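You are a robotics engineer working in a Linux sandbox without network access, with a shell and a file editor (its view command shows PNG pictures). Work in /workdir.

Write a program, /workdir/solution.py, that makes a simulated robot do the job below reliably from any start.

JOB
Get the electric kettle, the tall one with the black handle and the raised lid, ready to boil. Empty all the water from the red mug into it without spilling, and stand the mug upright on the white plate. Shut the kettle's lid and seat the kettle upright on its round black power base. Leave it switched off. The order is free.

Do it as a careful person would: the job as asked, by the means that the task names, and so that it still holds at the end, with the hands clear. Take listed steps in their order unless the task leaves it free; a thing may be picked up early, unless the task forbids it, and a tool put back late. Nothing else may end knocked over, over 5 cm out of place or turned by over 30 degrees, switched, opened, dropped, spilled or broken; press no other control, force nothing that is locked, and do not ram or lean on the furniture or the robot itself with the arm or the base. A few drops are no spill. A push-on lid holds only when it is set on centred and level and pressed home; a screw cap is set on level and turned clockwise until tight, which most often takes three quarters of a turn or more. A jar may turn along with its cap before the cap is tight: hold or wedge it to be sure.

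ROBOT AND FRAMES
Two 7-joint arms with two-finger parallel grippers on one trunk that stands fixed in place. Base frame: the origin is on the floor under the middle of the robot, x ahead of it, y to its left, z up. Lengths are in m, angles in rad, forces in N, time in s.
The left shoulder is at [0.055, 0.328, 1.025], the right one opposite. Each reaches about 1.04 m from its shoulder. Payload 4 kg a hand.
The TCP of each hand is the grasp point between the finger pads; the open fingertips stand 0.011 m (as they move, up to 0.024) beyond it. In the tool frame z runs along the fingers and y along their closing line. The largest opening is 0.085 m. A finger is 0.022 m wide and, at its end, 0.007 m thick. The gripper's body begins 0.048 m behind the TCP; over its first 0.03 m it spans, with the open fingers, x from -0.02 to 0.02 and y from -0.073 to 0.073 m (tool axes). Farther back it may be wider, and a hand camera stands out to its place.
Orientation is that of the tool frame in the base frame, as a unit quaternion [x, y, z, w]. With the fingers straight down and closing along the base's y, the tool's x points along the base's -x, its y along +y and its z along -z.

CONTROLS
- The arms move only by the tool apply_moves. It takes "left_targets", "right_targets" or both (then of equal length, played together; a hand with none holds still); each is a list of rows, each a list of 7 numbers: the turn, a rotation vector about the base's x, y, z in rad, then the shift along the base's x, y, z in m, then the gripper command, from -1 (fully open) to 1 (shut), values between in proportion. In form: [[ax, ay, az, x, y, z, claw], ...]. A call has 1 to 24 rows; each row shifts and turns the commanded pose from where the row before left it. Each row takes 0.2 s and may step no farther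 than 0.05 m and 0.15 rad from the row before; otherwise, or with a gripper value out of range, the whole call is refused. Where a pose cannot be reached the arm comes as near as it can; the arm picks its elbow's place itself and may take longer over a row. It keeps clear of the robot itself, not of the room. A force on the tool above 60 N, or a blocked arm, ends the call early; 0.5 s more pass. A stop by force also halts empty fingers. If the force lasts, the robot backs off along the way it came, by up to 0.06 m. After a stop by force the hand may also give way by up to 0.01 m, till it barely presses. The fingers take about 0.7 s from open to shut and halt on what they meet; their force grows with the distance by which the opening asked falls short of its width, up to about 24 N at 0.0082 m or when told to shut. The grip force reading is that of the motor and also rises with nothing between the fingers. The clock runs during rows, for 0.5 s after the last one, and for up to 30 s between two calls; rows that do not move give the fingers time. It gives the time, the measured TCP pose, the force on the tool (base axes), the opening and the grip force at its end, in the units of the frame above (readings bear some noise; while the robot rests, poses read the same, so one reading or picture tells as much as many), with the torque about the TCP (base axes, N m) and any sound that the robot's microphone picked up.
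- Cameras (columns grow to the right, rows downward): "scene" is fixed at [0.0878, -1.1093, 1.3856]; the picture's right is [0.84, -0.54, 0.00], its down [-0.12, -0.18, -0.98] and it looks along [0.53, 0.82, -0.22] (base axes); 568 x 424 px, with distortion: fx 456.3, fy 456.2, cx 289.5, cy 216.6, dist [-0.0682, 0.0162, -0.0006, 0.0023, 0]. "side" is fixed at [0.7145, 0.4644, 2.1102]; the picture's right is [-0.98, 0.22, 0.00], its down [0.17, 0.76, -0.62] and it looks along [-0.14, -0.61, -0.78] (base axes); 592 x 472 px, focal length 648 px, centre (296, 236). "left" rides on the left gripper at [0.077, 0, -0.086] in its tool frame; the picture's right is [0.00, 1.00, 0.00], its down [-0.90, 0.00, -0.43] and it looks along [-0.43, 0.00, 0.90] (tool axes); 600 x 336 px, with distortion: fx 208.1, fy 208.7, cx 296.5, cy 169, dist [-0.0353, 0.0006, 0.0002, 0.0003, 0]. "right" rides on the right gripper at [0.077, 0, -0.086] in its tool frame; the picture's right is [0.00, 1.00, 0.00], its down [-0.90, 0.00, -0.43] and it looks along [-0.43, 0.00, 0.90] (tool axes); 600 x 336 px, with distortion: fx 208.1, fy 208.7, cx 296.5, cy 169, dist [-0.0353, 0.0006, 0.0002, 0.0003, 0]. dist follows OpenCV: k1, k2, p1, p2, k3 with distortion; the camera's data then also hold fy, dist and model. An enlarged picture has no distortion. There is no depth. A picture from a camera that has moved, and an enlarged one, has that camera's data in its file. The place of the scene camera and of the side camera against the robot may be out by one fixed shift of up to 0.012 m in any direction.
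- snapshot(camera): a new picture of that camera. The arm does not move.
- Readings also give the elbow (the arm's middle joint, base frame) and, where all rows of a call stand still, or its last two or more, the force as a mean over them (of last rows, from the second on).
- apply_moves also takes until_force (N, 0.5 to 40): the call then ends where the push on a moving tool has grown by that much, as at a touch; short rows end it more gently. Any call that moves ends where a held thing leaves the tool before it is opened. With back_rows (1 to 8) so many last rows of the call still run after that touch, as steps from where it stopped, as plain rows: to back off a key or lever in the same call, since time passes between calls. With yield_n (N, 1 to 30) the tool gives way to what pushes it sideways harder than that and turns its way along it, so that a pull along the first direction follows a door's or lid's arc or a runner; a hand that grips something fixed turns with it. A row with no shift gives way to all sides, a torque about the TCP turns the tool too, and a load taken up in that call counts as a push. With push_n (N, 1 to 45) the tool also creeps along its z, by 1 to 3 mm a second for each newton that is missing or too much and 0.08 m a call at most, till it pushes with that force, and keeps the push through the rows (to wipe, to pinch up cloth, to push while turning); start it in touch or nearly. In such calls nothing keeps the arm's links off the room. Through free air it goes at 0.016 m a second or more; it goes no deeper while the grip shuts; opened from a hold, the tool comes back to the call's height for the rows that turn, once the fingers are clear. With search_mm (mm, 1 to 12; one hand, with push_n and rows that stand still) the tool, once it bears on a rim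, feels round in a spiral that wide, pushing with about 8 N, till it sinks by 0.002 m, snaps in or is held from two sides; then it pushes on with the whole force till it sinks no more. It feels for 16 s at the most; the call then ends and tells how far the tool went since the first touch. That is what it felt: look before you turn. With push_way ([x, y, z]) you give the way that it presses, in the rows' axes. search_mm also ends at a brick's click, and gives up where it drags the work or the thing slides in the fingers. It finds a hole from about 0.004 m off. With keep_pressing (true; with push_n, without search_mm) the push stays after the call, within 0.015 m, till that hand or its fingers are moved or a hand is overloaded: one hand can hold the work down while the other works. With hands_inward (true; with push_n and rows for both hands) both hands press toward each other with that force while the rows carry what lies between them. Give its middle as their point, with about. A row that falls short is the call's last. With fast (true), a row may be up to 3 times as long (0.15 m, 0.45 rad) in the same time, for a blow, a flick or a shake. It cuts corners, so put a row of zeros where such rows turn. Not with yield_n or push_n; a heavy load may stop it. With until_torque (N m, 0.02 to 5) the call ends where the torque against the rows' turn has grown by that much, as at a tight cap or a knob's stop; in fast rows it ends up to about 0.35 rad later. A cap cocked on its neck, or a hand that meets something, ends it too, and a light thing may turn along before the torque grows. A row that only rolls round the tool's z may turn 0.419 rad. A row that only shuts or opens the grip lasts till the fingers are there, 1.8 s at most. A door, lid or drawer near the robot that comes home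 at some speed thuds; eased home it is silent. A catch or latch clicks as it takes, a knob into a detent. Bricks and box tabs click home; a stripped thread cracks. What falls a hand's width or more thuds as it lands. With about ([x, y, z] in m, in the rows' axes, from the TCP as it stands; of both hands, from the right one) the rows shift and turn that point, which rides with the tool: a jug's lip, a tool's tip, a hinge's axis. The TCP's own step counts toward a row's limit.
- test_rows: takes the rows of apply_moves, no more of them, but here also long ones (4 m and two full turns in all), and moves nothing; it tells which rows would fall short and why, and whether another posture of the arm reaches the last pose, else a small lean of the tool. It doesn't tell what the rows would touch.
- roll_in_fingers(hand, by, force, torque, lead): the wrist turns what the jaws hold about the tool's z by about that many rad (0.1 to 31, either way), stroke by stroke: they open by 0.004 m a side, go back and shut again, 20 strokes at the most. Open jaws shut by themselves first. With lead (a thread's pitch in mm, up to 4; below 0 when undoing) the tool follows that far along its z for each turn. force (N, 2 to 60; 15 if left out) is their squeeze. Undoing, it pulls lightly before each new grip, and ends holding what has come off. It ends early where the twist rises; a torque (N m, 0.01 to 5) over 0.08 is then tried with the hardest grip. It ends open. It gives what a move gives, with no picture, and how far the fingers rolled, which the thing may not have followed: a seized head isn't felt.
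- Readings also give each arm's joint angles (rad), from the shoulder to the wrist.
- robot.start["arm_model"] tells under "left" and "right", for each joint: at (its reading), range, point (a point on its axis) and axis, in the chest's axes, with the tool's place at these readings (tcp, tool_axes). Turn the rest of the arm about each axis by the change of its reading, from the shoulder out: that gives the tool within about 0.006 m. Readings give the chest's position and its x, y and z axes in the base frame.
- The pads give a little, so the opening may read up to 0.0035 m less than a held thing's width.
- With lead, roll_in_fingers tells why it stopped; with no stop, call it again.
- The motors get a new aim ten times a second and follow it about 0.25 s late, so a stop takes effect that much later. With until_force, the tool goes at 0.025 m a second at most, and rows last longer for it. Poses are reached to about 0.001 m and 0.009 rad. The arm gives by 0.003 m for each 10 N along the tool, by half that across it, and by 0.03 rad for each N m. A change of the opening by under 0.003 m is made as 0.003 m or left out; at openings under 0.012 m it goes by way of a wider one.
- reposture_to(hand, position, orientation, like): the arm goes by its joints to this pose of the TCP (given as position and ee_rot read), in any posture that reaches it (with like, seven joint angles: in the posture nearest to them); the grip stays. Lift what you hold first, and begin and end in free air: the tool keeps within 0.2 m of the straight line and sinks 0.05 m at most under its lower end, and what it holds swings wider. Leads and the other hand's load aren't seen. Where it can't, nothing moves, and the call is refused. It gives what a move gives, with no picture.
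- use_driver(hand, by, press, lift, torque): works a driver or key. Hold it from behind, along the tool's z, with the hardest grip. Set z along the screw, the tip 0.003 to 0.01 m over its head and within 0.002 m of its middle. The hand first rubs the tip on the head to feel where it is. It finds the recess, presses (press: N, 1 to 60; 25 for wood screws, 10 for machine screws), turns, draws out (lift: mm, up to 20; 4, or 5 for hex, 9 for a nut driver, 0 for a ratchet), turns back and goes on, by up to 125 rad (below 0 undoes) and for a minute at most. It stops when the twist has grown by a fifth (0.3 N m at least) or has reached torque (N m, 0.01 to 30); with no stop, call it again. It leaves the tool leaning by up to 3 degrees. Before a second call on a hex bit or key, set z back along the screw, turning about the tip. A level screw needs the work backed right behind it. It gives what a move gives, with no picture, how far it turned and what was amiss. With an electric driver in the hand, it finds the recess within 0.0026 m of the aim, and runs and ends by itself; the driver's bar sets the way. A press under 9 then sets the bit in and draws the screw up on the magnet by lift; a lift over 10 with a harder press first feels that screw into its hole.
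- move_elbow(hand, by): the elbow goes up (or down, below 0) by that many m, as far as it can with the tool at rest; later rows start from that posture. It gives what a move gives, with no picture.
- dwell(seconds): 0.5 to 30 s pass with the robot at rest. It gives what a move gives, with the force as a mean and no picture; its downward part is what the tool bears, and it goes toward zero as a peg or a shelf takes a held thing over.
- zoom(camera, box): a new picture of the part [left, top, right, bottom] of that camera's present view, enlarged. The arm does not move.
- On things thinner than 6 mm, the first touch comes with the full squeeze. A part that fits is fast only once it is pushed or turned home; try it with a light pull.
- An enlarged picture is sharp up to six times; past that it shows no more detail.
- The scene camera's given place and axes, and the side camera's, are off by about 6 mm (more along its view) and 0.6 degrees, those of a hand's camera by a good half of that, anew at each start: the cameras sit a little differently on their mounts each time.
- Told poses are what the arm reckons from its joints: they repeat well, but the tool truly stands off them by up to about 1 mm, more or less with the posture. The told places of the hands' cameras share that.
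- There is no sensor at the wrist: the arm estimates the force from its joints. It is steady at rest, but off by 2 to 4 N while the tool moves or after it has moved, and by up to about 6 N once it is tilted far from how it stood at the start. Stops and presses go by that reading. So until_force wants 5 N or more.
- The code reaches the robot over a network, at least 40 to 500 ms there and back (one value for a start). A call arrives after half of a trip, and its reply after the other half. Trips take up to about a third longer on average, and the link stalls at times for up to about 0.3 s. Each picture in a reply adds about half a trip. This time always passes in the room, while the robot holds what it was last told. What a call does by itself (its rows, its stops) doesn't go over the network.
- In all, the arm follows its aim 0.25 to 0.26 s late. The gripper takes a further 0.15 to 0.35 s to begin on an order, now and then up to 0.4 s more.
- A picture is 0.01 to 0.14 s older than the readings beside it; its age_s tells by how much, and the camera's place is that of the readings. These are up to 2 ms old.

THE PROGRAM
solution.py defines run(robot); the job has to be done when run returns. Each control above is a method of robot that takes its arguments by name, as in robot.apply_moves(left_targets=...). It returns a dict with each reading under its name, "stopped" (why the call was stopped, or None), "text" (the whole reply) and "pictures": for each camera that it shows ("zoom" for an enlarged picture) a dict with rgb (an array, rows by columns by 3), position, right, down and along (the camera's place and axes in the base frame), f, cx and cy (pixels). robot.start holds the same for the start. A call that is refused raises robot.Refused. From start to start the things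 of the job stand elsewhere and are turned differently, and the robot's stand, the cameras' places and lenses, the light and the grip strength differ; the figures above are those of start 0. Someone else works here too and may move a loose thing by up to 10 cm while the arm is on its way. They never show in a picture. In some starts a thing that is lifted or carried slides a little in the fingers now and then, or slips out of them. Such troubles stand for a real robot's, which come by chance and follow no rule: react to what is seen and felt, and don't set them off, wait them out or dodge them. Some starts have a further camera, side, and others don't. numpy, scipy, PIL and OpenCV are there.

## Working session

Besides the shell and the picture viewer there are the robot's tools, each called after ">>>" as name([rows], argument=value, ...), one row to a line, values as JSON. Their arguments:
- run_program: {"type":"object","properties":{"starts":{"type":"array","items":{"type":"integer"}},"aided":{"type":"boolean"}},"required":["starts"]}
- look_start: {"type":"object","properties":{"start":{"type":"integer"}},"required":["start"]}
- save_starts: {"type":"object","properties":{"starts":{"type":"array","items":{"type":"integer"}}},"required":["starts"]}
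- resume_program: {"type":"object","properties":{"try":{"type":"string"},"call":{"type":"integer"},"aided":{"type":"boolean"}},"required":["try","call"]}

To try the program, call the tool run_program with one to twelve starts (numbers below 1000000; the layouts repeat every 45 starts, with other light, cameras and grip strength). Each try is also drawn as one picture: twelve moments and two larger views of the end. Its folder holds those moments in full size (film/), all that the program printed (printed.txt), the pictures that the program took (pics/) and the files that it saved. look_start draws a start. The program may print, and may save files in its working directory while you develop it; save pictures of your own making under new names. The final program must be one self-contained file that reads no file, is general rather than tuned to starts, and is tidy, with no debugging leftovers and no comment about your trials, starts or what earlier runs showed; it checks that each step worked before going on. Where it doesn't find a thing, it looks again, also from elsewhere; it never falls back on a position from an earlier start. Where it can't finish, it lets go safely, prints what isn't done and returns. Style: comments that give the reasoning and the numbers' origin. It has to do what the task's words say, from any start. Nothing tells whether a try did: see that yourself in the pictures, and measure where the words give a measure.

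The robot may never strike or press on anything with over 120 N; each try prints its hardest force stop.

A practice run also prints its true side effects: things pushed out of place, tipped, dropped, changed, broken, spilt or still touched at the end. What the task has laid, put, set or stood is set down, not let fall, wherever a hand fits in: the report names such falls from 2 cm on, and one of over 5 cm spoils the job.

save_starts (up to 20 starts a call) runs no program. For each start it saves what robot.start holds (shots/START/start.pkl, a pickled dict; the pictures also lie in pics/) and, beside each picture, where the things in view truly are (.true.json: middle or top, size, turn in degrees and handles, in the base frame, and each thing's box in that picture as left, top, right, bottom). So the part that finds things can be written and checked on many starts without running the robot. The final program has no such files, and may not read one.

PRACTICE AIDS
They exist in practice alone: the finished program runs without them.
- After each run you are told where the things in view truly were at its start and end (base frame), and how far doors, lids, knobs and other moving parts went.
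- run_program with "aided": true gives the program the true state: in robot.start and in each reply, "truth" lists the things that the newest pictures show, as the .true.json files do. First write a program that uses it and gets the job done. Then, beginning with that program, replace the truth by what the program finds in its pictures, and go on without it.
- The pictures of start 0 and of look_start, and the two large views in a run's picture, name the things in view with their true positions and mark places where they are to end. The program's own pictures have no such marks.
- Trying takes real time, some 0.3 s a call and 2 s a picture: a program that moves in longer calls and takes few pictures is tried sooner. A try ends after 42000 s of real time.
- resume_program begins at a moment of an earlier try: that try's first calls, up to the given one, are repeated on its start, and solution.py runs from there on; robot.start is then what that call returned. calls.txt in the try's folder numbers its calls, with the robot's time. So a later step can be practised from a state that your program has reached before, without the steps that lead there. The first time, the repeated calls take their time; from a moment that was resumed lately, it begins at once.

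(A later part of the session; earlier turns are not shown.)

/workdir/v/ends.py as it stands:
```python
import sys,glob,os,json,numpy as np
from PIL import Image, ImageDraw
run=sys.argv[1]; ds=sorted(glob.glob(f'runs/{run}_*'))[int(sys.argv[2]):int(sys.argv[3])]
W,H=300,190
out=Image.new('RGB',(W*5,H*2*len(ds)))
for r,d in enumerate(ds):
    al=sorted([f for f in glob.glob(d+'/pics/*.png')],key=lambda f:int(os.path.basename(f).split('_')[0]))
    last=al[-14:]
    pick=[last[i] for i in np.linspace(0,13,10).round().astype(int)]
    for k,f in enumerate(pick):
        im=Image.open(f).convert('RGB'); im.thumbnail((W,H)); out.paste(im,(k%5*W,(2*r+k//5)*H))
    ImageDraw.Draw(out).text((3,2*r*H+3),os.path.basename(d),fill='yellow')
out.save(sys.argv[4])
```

>>> run_program(starts=[6651,876816,517751,153762,676961,137251,9255,153590,981812,830768,347968,506869])

```text
start 6651: the program ran to its end; ended at 440 s after 431 calls; force stops 0; side effects: kettle base was pushed out of place; picture: runs/037_start6651/film.png
truly, at the start (base frame, m): mug middle [0.653, -0.181, 0.967], turned 131.0 degrees; electric kettle middle [0.638, 0.042, 1.031], turned -120.0 degrees; side plate middle [0.681, -0.475, 0.93], turned 81.0 degrees; kettle lid middle [0.629, 0.025, 1.195], turned to 81.9 degrees (shut 0.0, open 82.0); kettle base middle [0.831, -0.448, 0.943], turned 116.0 degrees; hob screw middle [0.686, 0.35, 0.923], turned -87.0 degrees; hob screw middle [0.69, 0.44, 0.928], turned -90.0 degrees; hob screw middle [0.712, 0.382, 0.923], turned 47.0 degrees; insulating tape middle [0.7, 0.22, 0.929], turned -90.0 degrees; kettle switch middle [0.604, -0.016, 0.942], turned to -0.0 degrees (shut 0.0, open 14.0); tool drawer middle [0.615, 0.419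, 0.774], slid to 0.0 (shut 0.0, open 0.42)
truly, at the end (base frame, m): mug middle [0.673, -0.46, 0.974], turned 121.0 degrees; electric kettle middle [0.841, -0.473, 1.047], turned -122.0 degrees; side plate middle [0.681, -0.475, 0.93], turned 81.0 degrees; kettle lid middle [0.856, -0.449, 1.155], turned to -0.0 degrees (shut 0.0, open 82.0); kettle base middle [0.857, -0.445, 0.931], turned 114.0 degrees; pan support middle [0.215, -0.771, 1.053], turned -127.0 degrees; microwave door middle [0.725, -0.813, 1.11], turned to 0.0 degrees (shut 0.0, open 95.0)
truly, parts that move: kettle lid turns from 0 (shut) to 82 (open) degrees: 81.9 at the start, -0 to 81.9 on the way, -0 at the end; kettle switch turns from 0 (shut) to 14 (open) degrees: -0 at the start, -0 to -0 on the way, 0 at the end; tool drawer slides from 0 (shut) to 420 (open) mm: 0 at the start, 0 to 0 on the way, 0 at the end; microwave door turns from 0 (shut) to 95 (open) degrees: 0 at the start, 0 to 0 on the way, 0 at the end; extension switch turns from -10 (shut) to 10 (open) degrees: 10 at the start, 10 to 10 on the way, 10 at the end
Done: mug emptied and on the plate, lid shut, kettle on its base.

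start 876816: the program ran to its end; ended at 365 s after 420 calls; force stops 0; side effects: kettle base was pushed out of place; picture: runs/037_start876816/film.png
truly, at the start (base frame, m): mug middle [0.653, -0.181, 0.967], turned 131.0 degrees; electric kettle middle [0.638, 0.042, 1.031], turned -120.0 degrees; side plate middle [0.681, -0.476, 0.93], turned 83.0 degrees; kettle lid middle [0.629, 0.025, 1.195], turned to 81.9 degrees (shut 0.0, open 82.0); kettle base middle [0.832, -0.46, 0.943], turned 122.0 degrees; hob screw middle [0.686, 0.35, 0.923], turned -87.0 degrees; hob screw middle [0.69, 0.44, 0.928], turned -90.0 degrees; hob screw middle [0.712, 0.382, 0.923], turned 47.0 degrees; insulating tape middle [0.7, 0.22, 0.929], turned -90.0 degrees; kettle switch middle [0.604, -0.016, 0.942], turned to -0.0 degrees (shut 0.0, open 14.0); tool drawer middle [0.615, 0.419, 0.774], slid to 0.0 (shut 0.0, open 0.42)
truly, at the end (base frame, m): mug middle [0.683, -0.46, 0.98], turned 111.0 degrees; electric kettle middle [0.839, -0.486, 1.047], turned -122.0 degrees; side plate middle [0.683, -0.477, 0.936], turned 84.0 degrees; kettle lid middle [0.854, -0.462, 1.155], turned to -0.0 degrees (shut 0.0, open 82.0); kettle base middle [0.855, -0.46, 0.931], turned 122.0 degrees
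truly, parts that move: kettle lid turns from 0 (shut) to 82 (open) degrees: 81.9 at the start, -0 to 81.9 on the way, -0 at the end; kettle switch turns from 0 (shut) to 14 (open) degrees: -0 at the start, -0 to -0 on the way, 0 at the end; tool drawer slides from 0 (shut) to 420 (open) mm: 0 at the start, 0 to 0 on the way, 0 at the end; microwave door turns from 0 (shut) to 95 (open) degrees: 0 at the start, 0 to 0 on the way, 0 at the end; extension switch turns from -10 (shut) to 10 (open) degrees: 10 at the start, 10 to 10 on the way, 10 at the end
Not done: place mug (the plate was not found).

start 517751: the program ran to its end; ended at 482 s after 396 calls; force stops 0; side effects: none; picture: runs/037_start517751/film.png
truly, at the start (base frame, m): mug middle [0.501, -0.221, 0.967], turned 42.0 degrees; electric kettle middle [0.581, 0.011, 1.031], turned -87.0 degrees; side plate middle [0.501, -0.494, 0.93], turned 128.0 degrees; kettle lid middle [0.582, -0.009, 1.195], turned to 81.9 degrees (shut 0.0, open 82.0); kettle base middle [0.762, -0.548, 0.931], turned -74.0 degrees; hob screw middle [0.536, 0.3, 0.923], turned -87.0 degrees; hob screw middle [0.54, 0.39, 0.928], turned -90.0 degrees; hob screw middle [0.562, 0.332, 0.923], turned 47.0 degrees; insulating tape middle [0.55, 0.17, 0.929], turned -90.0 degrees; hob screw middle [0.654, 0.37, 0.932], turned -90.0 degrees; screw dish middle [0.67, 0.37, 0.933], turned -90.0 degrees; hob screw middle [0.674, 0.385, 0.927], turned 48.0 degrees; tool drawer middle [0.465, 0.369, 0.774], slid to 0.0 (shut 0.0, open 0.42); kettle cord middle [0.683, -0.313, 0.927]; cooker knob middle [0.675, 0.2, 0.931], turned 178.0 degrees; cooker knob middle [0.7, 0.28, 0.931], turned -115.0 degrees
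truly, at the end (base frame, m): mug middle [0.515, -0.484, 0.974], turned 32.0 degrees; electric kettle middle [0.737, -0.569, 1.047], turned -140.0 degrees; side plate middle [0.501, -0.494, 0.93], turned 128.0 degrees; kettle lid middle [0.759, -0.551, 1.155], turned to -0.0 degrees (shut 0.0, open 82.0); kettle base middle [0.762, -0.548, 0.931], turned -74.0 degrees; microwave door middle [0.575, -0.863, 1.11], turned to 0.0 degrees (shut 0.0, open 95.0); blanking cap middle [0.57, 0.52, 0.944], turned -90.0 degrees
truly, parts that move: kettle lid turns from 0 (shut) to 82 (open) degrees: 81.9 at the start, -0 to 81.9 on the way, -0 at the end; tool drawer slides from 0 (shut) to 420 (open) mm: 0 at the start, 0 to 0 on the way, 0 at the end; microwave door turns from 0 (shut) to 95 (open) degrees: 0 at the start, 0 to 0 on the way, 0 at the end; kettle switch turns from 0 (shut) to 14 (open) degrees: -0 at the start, -0 to -0 on the way, 0 at the end; extension switch turns from -10 (shut) to 10 (open) degrees: 10 at the start, 10 to 10 on the way, 10 at the end
Done: mug emptied and on the plate, lid shut, kettle on its base.

start 153762: the program ran to its end; ended at 444 s after 456 calls; force stops 0; side effects: none; picture: runs/037_start153762/film.png
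truly, at the start (base frame, m): mug middle [0.489, -0.332, 0.967], turned -162.0 degrees; electric kettle middle [0.558, -0.108, 1.031], turned 39.0 degrees; side plate middle [0.52, -0.52, 0.93], turned -90.0 degrees; kettle lid middle [0.573, -0.095, 1.195], turned to 81.9 degrees (shut 0.0, open 82.0); kettle base middle [0.745, -0.583, 0.931], turned -43.0 degrees; hob screw middle [0.54, 0.29, 0.928], turned -90.0 degrees; blanking cap middle [0.57, 0.42, 0.944], turned -90.0 degrees; gas union middle [0.57, 0.42, 0.935], turned -90.0 degrees; hob screw middle [0.536, 0.2, 0.923], turned -87.0 degrees; hob screw middle [0.562, 0.232, 0.923], turned 47.0 degrees; cross-head screwdriver middle [0.5, 0.63, 0.934], turned 86.0 degrees; screw dish middle [0.67, 0.27, 0.933], turned -90.0 degrees; hob screw middle [0.674, 0.285, 0.927], turned 48.0 degrees; detail brush middle [0.64, 0.465, 0.928], turned -114.0 degrees; kettle cord middle [0.681, -0.394, 0.927]; tool drawer middle [0.465, 0.269, 0.774], slid to 0.0 (shut 0.0, open 0.42)
truly, at the end (base frame, m): mug middle [0.523, -0.537, 0.974], turned -80.0 degrees; electric kettle middle [0.766, -0.559, 1.047], turned 50.0 degrees; side plate middle [0.52, -0.52, 0.93], turned -90.0 degrees; kettle lid middle [0.747, -0.581, 1.155], turned to -0.0 degrees (shut 0.0, open 82.0); kettle base middle [0.745, -0.583, 0.931], turned -43.0 degrees; blanking cap middle [0.57, 0.42, 0.944], turned -90.0 degrees; gas union middle [0.57, 0.42, 0.935], turned -90.0 degrees
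truly, parts that move: kettle lid turns from 0 (shut) to 82 (open) degrees: 81.9 at the start, -0 to 81.9 on the way, -0 at the end; tool drawer slides from 0 (shut) to 420 (open) mm: 0 at the start, 0 to 0 on the way, 0 at the end; kettle switch turns from 0 (shut) to 14 (open) degrees: -0 at the start, -0 to -0 on the way, 0 at the end; extension switch turns from -10 (shut) to 10 (open) degrees: 10 at the start, 10 to 10 on the way, 10 at the end; microwave door turns from 0 (shut) to 95 (open) degrees: 0 at the start, 0 to 0 on the way, 0 at the end
Done: mug emptied and on the plate, lid shut, kettle on its base.

start 676961: the program ran to its end; ended at 388 s after 397 calls; force stops 0; side effects: none; picture: runs/037_start676961/film.png
truly, at the start (base frame, m): mug middle [0.501, -0.221, 0.967], turned 42.0 degrees; electric kettle middle [0.581, 0.011, 1.031], turned -87.0 degrees; side plate middle [0.501, -0.494, 0.93], turned 128.0 degrees; kettle lid middle [0.582, -0.009, 1.195], turned to 81.9 degrees (shut 0.0, open 82.0); kettle base middle [0.762, -0.548, 0.931], turned -74.0 degrees; hob screw middle [0.536, 0.3, 0.923], turned -87.0 degrees; hob screw middle [0.54, 0.39, 0.928], turned -90.0 degrees; hob screw middle [0.562, 0.332, 0.923], turned 47.0 degrees; insulating tape middle [0.55, 0.17, 0.929], turned -90.0 degrees; blanking cap middle [0.57, 0.52, 0.944], turned -90.0 degrees; gas union middle [0.57, 0.52, 0.935], turned -90.0 degrees; screw dish middle [0.67, 0.37, 0.933], turned -90.0 degrees; hob screw middle [0.68, 0.356, 0.932], turned -90.0 degrees; tool drawer middle [0.465, 0.369, 0.774], slid to 0.0 (shut 0.0, open 0.42); kettle cord middle [0.683, -0.313, 0.927]; cooker knob middle [0.675, 0.2, 0.931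], turned 178.0 degrees
truly, at the end (base frame, m): mug middle [0.517, -0.484, 0.974], turned 30.0 degrees; electric kettle middle [0.736, -0.569, 1.047], turned -141.0 degrees; side plate middle [0.501, -0.494, 0.93], turned 128.0 degrees; kettle lid middle [0.759, -0.551, 1.155], turned to -0.0 degrees (shut 0.0, open 82.0); kettle base middle [0.762, -0.548, 0.931], turned -74.0 degrees; microwave door middle [0.575, -0.863, 1.11], turned to 0.0 degrees (shut 0.0, open 95.0); hob screw middle [0.562, 0.332, 0.923], turned 47.0 degrees; blanking cap middle [0.57, 0.52, 0.944], turned -90.0 degrees
truly, parts that move: kettle lid turns from 0 (shut) to 82 (open) degrees: 81.9 at the start, -0 to 82 on the way, -0 at the end; tool drawer slides from 0 (shut) to 420 (open) mm: 0 at the start, 0 to 0 on the way, 0 at the end; microwave door turns from 0 (shut) to 95 (open) degrees: 0 at the start, 0 to 0 on the way, 0 at the end; kettle switch turns from 0 (shut) to 14 (open) degrees: -0 at the start, -0 to -0 on the way, 0 at the end; extension switch turns from -10 (shut) to 10 (open) degrees: 10 at the start, 10 to 10 on the way, 10 at the end
Done: mug emptied and on the plate, lid shut, kettle on its base.

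start 137251: the program ran to its end; ended at 479 s after 420 calls; force stops 0; side effects: none; picture: runs/037_start137251/film.png
truly, at the start (base frame, m): mug middle [0.465, -0.202, 0.967], turned -165.0 degrees; electric kettle middle [0.538, -0.034, 1.031], turned -167.0 degrees; side plate middle [0.511, -0.388, 0.93], turned -175.0 degrees; kettle lid middle [0.519, -0.039, 1.195], turned to 81.9 degrees (shut 0.0, open 82.0); kettle base middle [0.704, -0.398, 0.94], turned -121.0 degrees; hob screw middle [0.536, 0.3, 0.923], turned -87.0 degrees; hob screw middle [0.54, 0.39, 0.928], turned -90.0 degrees; hob screw middle [0.562, 0.332, 0.923], turned 47.0 degrees; insulating tape middle [0.55, 0.17, 0.929], turned -90.0 degrees; blanking cap middle [0.57, 0.52, 0.944], turned -90.0 degrees; gas union middle [0.57, 0.52, 0.935], turned -90.0 degrees; kettle cord middle [0.663, -0.297, 0.943]; kettle switch middle [0.472, -0.049, 0.942], turned to -0.0 degrees (shut 0.0, open 14.0); screw dish middle [0.67, 0.37, 0.933], turned -90.0 degrees; tool drawer middle [0.465, 0.369, 0.774], slid to 0.0 (shut 0.0, open 0.42); cooker knob middle [0.675, 0.2, 0.931], turned 178.0 degrees
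truly, at the end (base frame, m): mug middle [0.482, -0.42, 0.974], turned -159.0 degrees; electric kettle middle [0.7, -0.377, 1.056], turned 123.0 degrees; side plate middle [0.511, -0.388, 0.93], turned -175.0 degrees; kettle lid middle [0.724, -0.408, 1.161], turned to -0.0 degrees (shut 0.0, open 82.0); kettle base middle [0.704, -0.398, 0.938], turned -120.0 degrees; microwave door middle [0.575, -0.863, 1.11], turned to 0.0 degrees (shut 0.0, open 95.0); blanking cap middle [0.57, 0.52, 0.944], turned -90.0 degrees
truly, parts that move: kettle lid turns from 0 (shut) to 82 (open) degrees: 81.9 at the start, -0 to 81.9 on the way, -0 at the end; kettle switch turns from 0 (shut) to 14 (open) degrees: -0 at the start, -0 to -0 on the way, -0 at the end; tool drawer slides from 0 (shut) to 420 (open) mm: 0 at the start, 0 to 0 on the way, 0 at the end; microwave door turns from 0 (shut) to 95 (open) degrees: 0 at the start, 0 to 0 on the way, 0 at the end; extension switch turns from -10 (shut) to 10 (open) degrees: 10 at the start, 10 to 10 on the way, 10 at the end
Done: mug emptied and on the plate, lid shut, kettle on its base.

start 9255: the program ran to its end; ended at 551 s after 457 calls; force stops 0; side effects: none; picture: runs/037_start9255/film.png
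truly, at the start (base frame, m): mug middle [0.673, -0.142, 0.967], turned -99.0 degrees; electric kettle middle [0.675, 0.06, 1.031], turned -10.0 degrees; side plate middle [0.638, -0.405, 0.93], turned 18.0 degrees; kettle lid middle [0.694, 0.057, 1.195], turned to 81.9 degrees (shut 0.0, open 82.0); kettle base middle [0.884, -0.441, 0.932], turned 148.0 degrees; hob screw middle [0.686, 0.35, 0.923], turned -87.0 degrees; hob screw middle [0.69, 0.44, 0.928], turned -90.0 degrees; hob screw middle [0.712, 0.382, 0.923], turned 47.0 degrees; insulating tape middle [0.7, 0.22, 0.929], turned -90.0 degrees; tool drawer middle [0.615, 0.419, 0.774], slid to 0.0 (shut 0.0, open 0.42)
truly, at the end (base frame, m): mug middle [0.627, -0.391, 0.974], turned 130.0 degrees; electric kettle middle [0.86, -0.462, 1.047], turned -140.0 degrees; side plate middle [0.638, -0.405, 0.93], turned 18.0 degrees; kettle lid middle [0.882, -0.444, 1.155], turned to -0.0 degrees (shut 0.0, open 82.0); kettle base middle [0.884, -0.441, 0.931], turned 148.0 degrees; pan support middle [0.215, -0.771, 1.053], turned -127.0 degrees; microwave door middle [0.725, -0.813, 1.11], turned to 0.0 degrees (shut 0.0, open 95.0)
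truly, parts that move: kettle lid turns from 0 (shut) to 82 (open) degrees: 81.9 at the start, 0 to 81.9 on the way, -0 at the end; tool drawer slides from 0 (shut) to 420 (open) mm: 0 at the start, 0 to 0 on the way, 0 at the end; microwave door turns from 0 (shut) to 95 (open) degrees: 0 at the start, 0 to 0 on the way, 0 at the end; kettle switch turns from 0 (shut) to 14 (open) degrees: -0 at the start, -0 to -0 on the way, 0 at the end; extension switch turns from -10 (shut) to 10 (open) degrees: 10 at the start, 10 to 10 on the way, 10 at the end
Done: mug emptied and on the plate, lid shut, kettle on its base.

start 153590: the program ran to its end; ended at 405 s after 453 calls; force stops 0; side effects: none; picture: runs/037_start153590/film.png
truly, at the start (base frame, m): mug middle [0.619, -0.161, 0.967], turned -86.0 degrees; electric kettle middle [0.615, 0.065, 1.031], turned 80.0 degrees; side plate middle [0.636, -0.393, 0.93], turned -76.0 degrees; kettle lid middle [0.618, 0.084, 1.195], turned to 81.9 degrees (shut 0.0, open 82.0); kettle base middle [0.939, -0.388, 0.931], turned 7.0 degrees; hob screw middle [0.686, 0.35, 0.923], turned -87.0 degrees; hob screw middle [0.69, 0.44, 0.928], turned -90.0 degrees; hob screw middle [0.712, 0.382, 0.923], turned 47.0 degrees; insulating tape middle [0.7, 0.22, 0.929], turned -90.0 degrees; tool drawer middle [0.615, 0.419, 0.774], slid to 0.0 (shut 0.0, open 0.42)
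truly, at the end (base frame, m): mug middle [0.622, -0.402, 0.974], turned -151.0 degrees; electric kettle middle [0.921, -0.359, 1.047], turned 122.0 degrees; side plate middle [0.636, -0.393, 0.93], turned -76.0 degrees; kettle lid middle [0.936, -0.383, 1.155], turned to -0.0 degrees (shut 0.0, open 82.0); kettle base middle [0.939, -0.388, 0.931], turned 7.0 degrees; pan support middle [0.215, -0.771, 1.053], turned -127.0 degrees; microwave door middle [0.725, -0.813, 1.11], turned to 0.0 degrees (shut 0.0, open 95.0)
truly, parts that move: kettle lid turns from 0 (shut) to 82 (open) degrees: 81.9 at the start, -0 to 81.9 on the way, -0 at the end; tool drawer slides from 0 (shut) to 420 (open) mm: 0 at the start, 0 to 0 on the way, 0 at the end; microwave door turns from 0 (shut) to 95 (open) degrees: 0 at the start, 0 to 0 on the way, 0 at the end; kettle switch turns from 0 (shut) to 14 (open) degrees: -0 at the start, -0 to -0 on the way, 0 at the end; extension switch turns from -10 (shut) to 10 (open) degrees: 10 at the start, 10 to 10 on the way, 10 at the end
Done: mug emptied and on the plate, lid shut, kettle on its base.

start 981812: the program ran to its end; ended at 290 s after 365 calls; force stops 0; side effects: none; picture: runs/037_start981812/film.png
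truly, at the start (base frame, m): mug middle [0.543, -0.176, 0.967], turned -28.0 degrees; electric kettle middle [0.538, 0.02, 1.031], turned 153.0 degrees; side plate middle [0.563, -0.471, 0.93], turned -21.0 degrees; kettle lid middle [0.521, 0.028, 1.195], turned to 81.9 degrees (shut 0.0, open 82.0); kettle base middle [0.673, -0.623, 0.931], turned 134.0 degrees; hob screw middle [0.586, 0.3, 0.923], turned -87.0 degrees; hob screw middle [0.59, 0.39, 0.928], turned -90.0 degrees; hob screw middle [0.612, 0.332, 0.923], turned 47.0 degrees; insulating tape middle [0.6, 0.17, 0.929], turned -90.0 degrees; kettle switch middle [0.479, 0.051, 0.942], turned to -0.0 degrees (shut 0.0, open 14.0); blanking cap middle [0.62, 0.52, 0.944], turned -90.0 degrees; gas union middle [0.62, 0.52, 0.935], turned -90.0 degrees; tool drawer middle [0.515, 0.369, 0.774], slid to 0.0 (shut 0.0, open 0.42); screw dish middle [0.72, 0.37, 0.933], turned -90.0 degrees; hob screw middle [0.73, 0.356, 0.932], turned -90.0 degrees; kettle cord middle [0.75, -0.303, 0.936]
truly, at the end (base frame, m): mug middle [0.548, -0.477, 0.974], turned -162.0 degrees; electric kettle middle [0.69, -0.596, 1.047], turned 60.0 degrees; side plate middle [0.563, -0.471, 0.93], turned -21.0 degrees; kettle lid middle [0.675, -0.62, 1.155], turned to -0.0 degrees (shut 0.0, open 82.0); kettle base middle [0.673, -0.623, 0.931], turned 134.0 degrees; microwave door middle [0.625, -0.863, 1.11], turned to 0.0 degrees (shut 0.0, open 95.0)
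truly, parts that move: kettle lid turns from 0 (shut) to 82 (open) degrees: 81.9 at the start, -0 to 81.9 on the way, -0 at the end; kettle switch turns from 0 (shut) to 14 (open) degrees: -0 at the start, -0 to -0 on the way, 0 at the end; tool drawer slides from 0 (shut) to 420 (open) mm: 0 at the start, 0 to 0 on the way, 0 at the end; microwave door turns from 0 (shut) to 95 (open) degrees: 0 at the start, 0 to 0 on the way, 0 at the end; extension switch turns from -10 (shut) to 10 (open) degrees: 10 at the start, 10 to 10 on the way, 10 at the end
Done: mug emptied and on the plate, lid shut, kettle on its base.

start 830768: the program ran to its end; ended at 406 s after 462 calls; force stops 0; side effects: none; picture: runs/037_start830768/film.png
truly, at the start (base frame, m): mug middle [0.531, -0.365, 0.967], turned 129.0 degrees; electric kettle middle [0.613, -0.04, 1.031], turned -107.0 degrees; side plate middle [0.648, -0.597, 0.93], turned 167.0 degrees; kettle lid middle [0.608, -0.059, 1.195], turned to 81.9 degrees (shut 0.0, open 82.0); kettle base middle [0.821, -0.397, 0.938], turned 152.0 degrees; hob screw middle [0.59, 0.34, 0.928], turned -90.0 degrees; hob screw middle [0.586, 0.25, 0.923], turned -87.0 degrees; hob screw middle [0.612, 0.282, 0.923], turned 47.0 degrees; blanking cap middle [0.62, 0.47, 0.944], turned -90.0 degrees; gas union middle [0.62, 0.47, 0.935], turned -90.0 degrees; kettle switch middle [0.594, -0.104, 0.942], turned to -0.0 degrees (shut 0.0, open 14.0); insulating tape middle [0.6, 0.12, 0.929], turned -90.0 degrees; tool drawer middle [0.515, 0.319, 0.774], slid to 0.0 (shut 0.0, open 0.42); hob screw middle [0.704, 0.32, 0.932], turned -90.0 degrees; cross-head screwdriver middle [0.55, 0.68, 0.934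], turned 86.0 degrees; screw dish middle [0.72, 0.32, 0.933], turned -90.0 degrees
truly, at the end (base frame, m): mug middle [0.645, -0.614, 0.974], turned -100.0 degrees; electric kettle middle [0.8, -0.375, 1.063], turned 126.0 degrees; side plate middle [0.648, -0.597, 0.93], turned 167.0 degrees; kettle lid middle [0.81, -0.4, 1.171], turned to -0.0 degrees (shut 0.0, open 82.0); kettle base middle [0.825, -0.397, 0.935], turned 151.0 degrees; blanking cap middle [0.62, 0.47, 0.944], turned -90.0 degrees
truly, parts that move: kettle lid turns from 0 (shut) to 82 (open) degrees: 81.9 at the start, -0 to 81.9 on the way, -0 at the end; kettle switch turns from 0 (shut) to 14 (open) degrees: -0 at the start, -0 to -0 on the way, 0 at the end; tool drawer slides from 0 (shut) to 420 (open) mm: 0 at the start, 0 to 0 on the way, 0 at the end; microwave door turns from 0 (shut) to 95 (open) degrees: 0 at the start, 0 to 0 on the way, 0 at the end; extension switch turns from -10 (shut) to 10 (open) degrees: 10 at the start, 10 to 10 on the way, 10 at the end; microwave level dial turns from 0 (shut) to 180 (open) degrees: 180 at the start, 180 to 180 on the way, 180 at the end
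Not done: seat kettle (the kettle stands on the power base, but that lies upside down or far aslant).

start 347968: the program ran to its end; ended at 499 s after 541 calls; force stops 0; side effects: none; picture: runs/037_start347968/film.png
truly, at the start (base frame, m): mug middle [0.601, -0.159, 0.967], turned 20.0 degrees; electric kettle middle [0.666, 0.061, 1.031], turned 74.0 degrees; side plate middle [0.647, -0.356, 0.93], turned -104.0 degrees; kettle lid middle [0.67, 0.08, 1.195], turned to 81.9 degrees (shut 0.0, open 82.0); kettle base middle [0.909, -0.503, 0.934], turned 102.0 degrees; hob screw middle [0.686, 0.35, 0.923], turned -87.0 degrees; hob screw middle [0.69, 0.44, 0.928], turned -90.0 degrees; hob screw middle [0.712, 0.382, 0.923], turned 47.0 degrees; insulating tape middle [0.7, 0.22, 0.929], turned -90.0 degrees; kettle switch middle [0.684, 0.125, 0.942], turned to -0.0 degrees (shut 0.0, open 14.0); tool drawer middle [0.615, 0.419, 0.774], slid to 0.0 (shut 0.0, open 0.42)
truly, at the end (base frame, m): mug middle [0.656, -0.37, 0.974], turned -61.0 degrees; electric kettle middle [0.896, -0.473, 1.047], turned 112.0 degrees; side plate middle [0.647, -0.356, 0.93], turned -104.0 degrees; kettle lid middle [0.906, -0.5, 1.155], turned to -0.0 degrees (shut 0.0, open 82.0); kettle base middle [0.909, -0.503, 0.931], turned 102.0 degrees; pan support middle [0.215, -0.771, 1.053], turned -127.0 degrees; microwave door middle [0.725, -0.813, 1.11], turned to 0.0 degrees (shut 0.0, open 95.0)
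truly, parts that move: kettle lid turns from 0 (shut) to 82 (open) degrees: 81.9 at the start, -0 to 81.9 on the way, -0 at the end; kettle switch turns from 0 (shut) to 14 (open) degrees: -0 at the start, -0 to -0 on the way, 0 at the end; tool drawer slides from 0 (shut) to 420 (open) mm: 0 at the start, 0 to 0 on the way, 0 at the end; microwave door turns from 0 (shut) to 95 (open) degrees: 0 at the start, 0 to 0 on the way, 0 at the end; extension switch turns from -10 (shut) to 10 (open) degrees: 10 at the start, 10 to 10 on the way, 10 at the end
Done: mug emptied and on the plate, lid shut, kettle on its base.

start 506869: the program ran to its end; ended at 518 s after 406 calls; force stops 0; side effects: none; picture: runs/037_start506869/film.png
truly, at the start (base frame, m): mug middle [0.653, -0.193, 0.967], turned -16.0 degrees; electric kettle middle [0.65, 0.052, 1.031], turned 138.0 degrees; side plate middle [0.636, -0.492, 0.93], turned -78.0 degrees; kettle lid middle [0.635, 0.065, 1.195], turned to 81.9 degrees (shut 0.0, open 82.0); kettle base middle [0.932, -0.375, 0.931], turned -173.0 degrees; hob screw middle [0.686, 0.35, 0.923], turned -87.0 degrees; kettle switch middle [0.601, 0.097, 0.942], turned to -0.0 degrees (shut 0.0, open 14.0); insulating tape middle [0.7, 0.22, 0.929], turned -90.0 degrees; tool drawer middle [0.615, 0.419, 0.774], slid to 0.0 (shut 0.0, open 0.42)
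truly, at the end (base frame, m): mug middle [0.62, -0.498, 0.974], turned -160.0 degrees; electric kettle middle [0.914, -0.344, 1.047], turned 122.0 degrees; side plate middle [0.636, -0.492, 0.93], turned -78.0 degrees; kettle lid middle [0.929, -0.369, 1.155], turned to -0.0 degrees (shut 0.0, open 82.0); kettle base middle [0.932, -0.375, 0.931], turned -173.0 degrees; pan support middle [0.215, -0.771, 1.053], turned -127.0 degrees; microwave door middle [0.725, -0.813, 1.11], turned to 0.0 degrees (shut 0.0, open 95.0)
truly, parts that move: kettle lid turns from 0 (shut) to 82 (open) degrees: 81.9 at the start, -0 to 81.9 on the way, -0 at the end; kettle switch turns from 0 (shut) to 14 (open) degrees: -0 at the start, -0 to -0 on the way, 0 at the end; tool drawer slides from 0 (shut) to 420 (open) mm: 0 at the start, 0 to 0 on the way, 0 at the end; microwave door turns from 0 (shut) to 95 (open) degrees: 0 at the start, 0 to 0 on the way, 0 at the end; extension switch turns from -10 (shut) to 10 (open) degrees: 10 at the start, 10 to 10 on the way, 10 at the end
Done: mug emptied and on the plate, lid shut, kettle on its base.
```

```bash
cd /workdir; md5sum solution.py; python3 v/ends.py 037 0 6 v/b.png; python3 v/ends.py 037 6 12 v/c.png
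```

```text
f25404d9409276ee124e88d407d0ed41  solution.py
```

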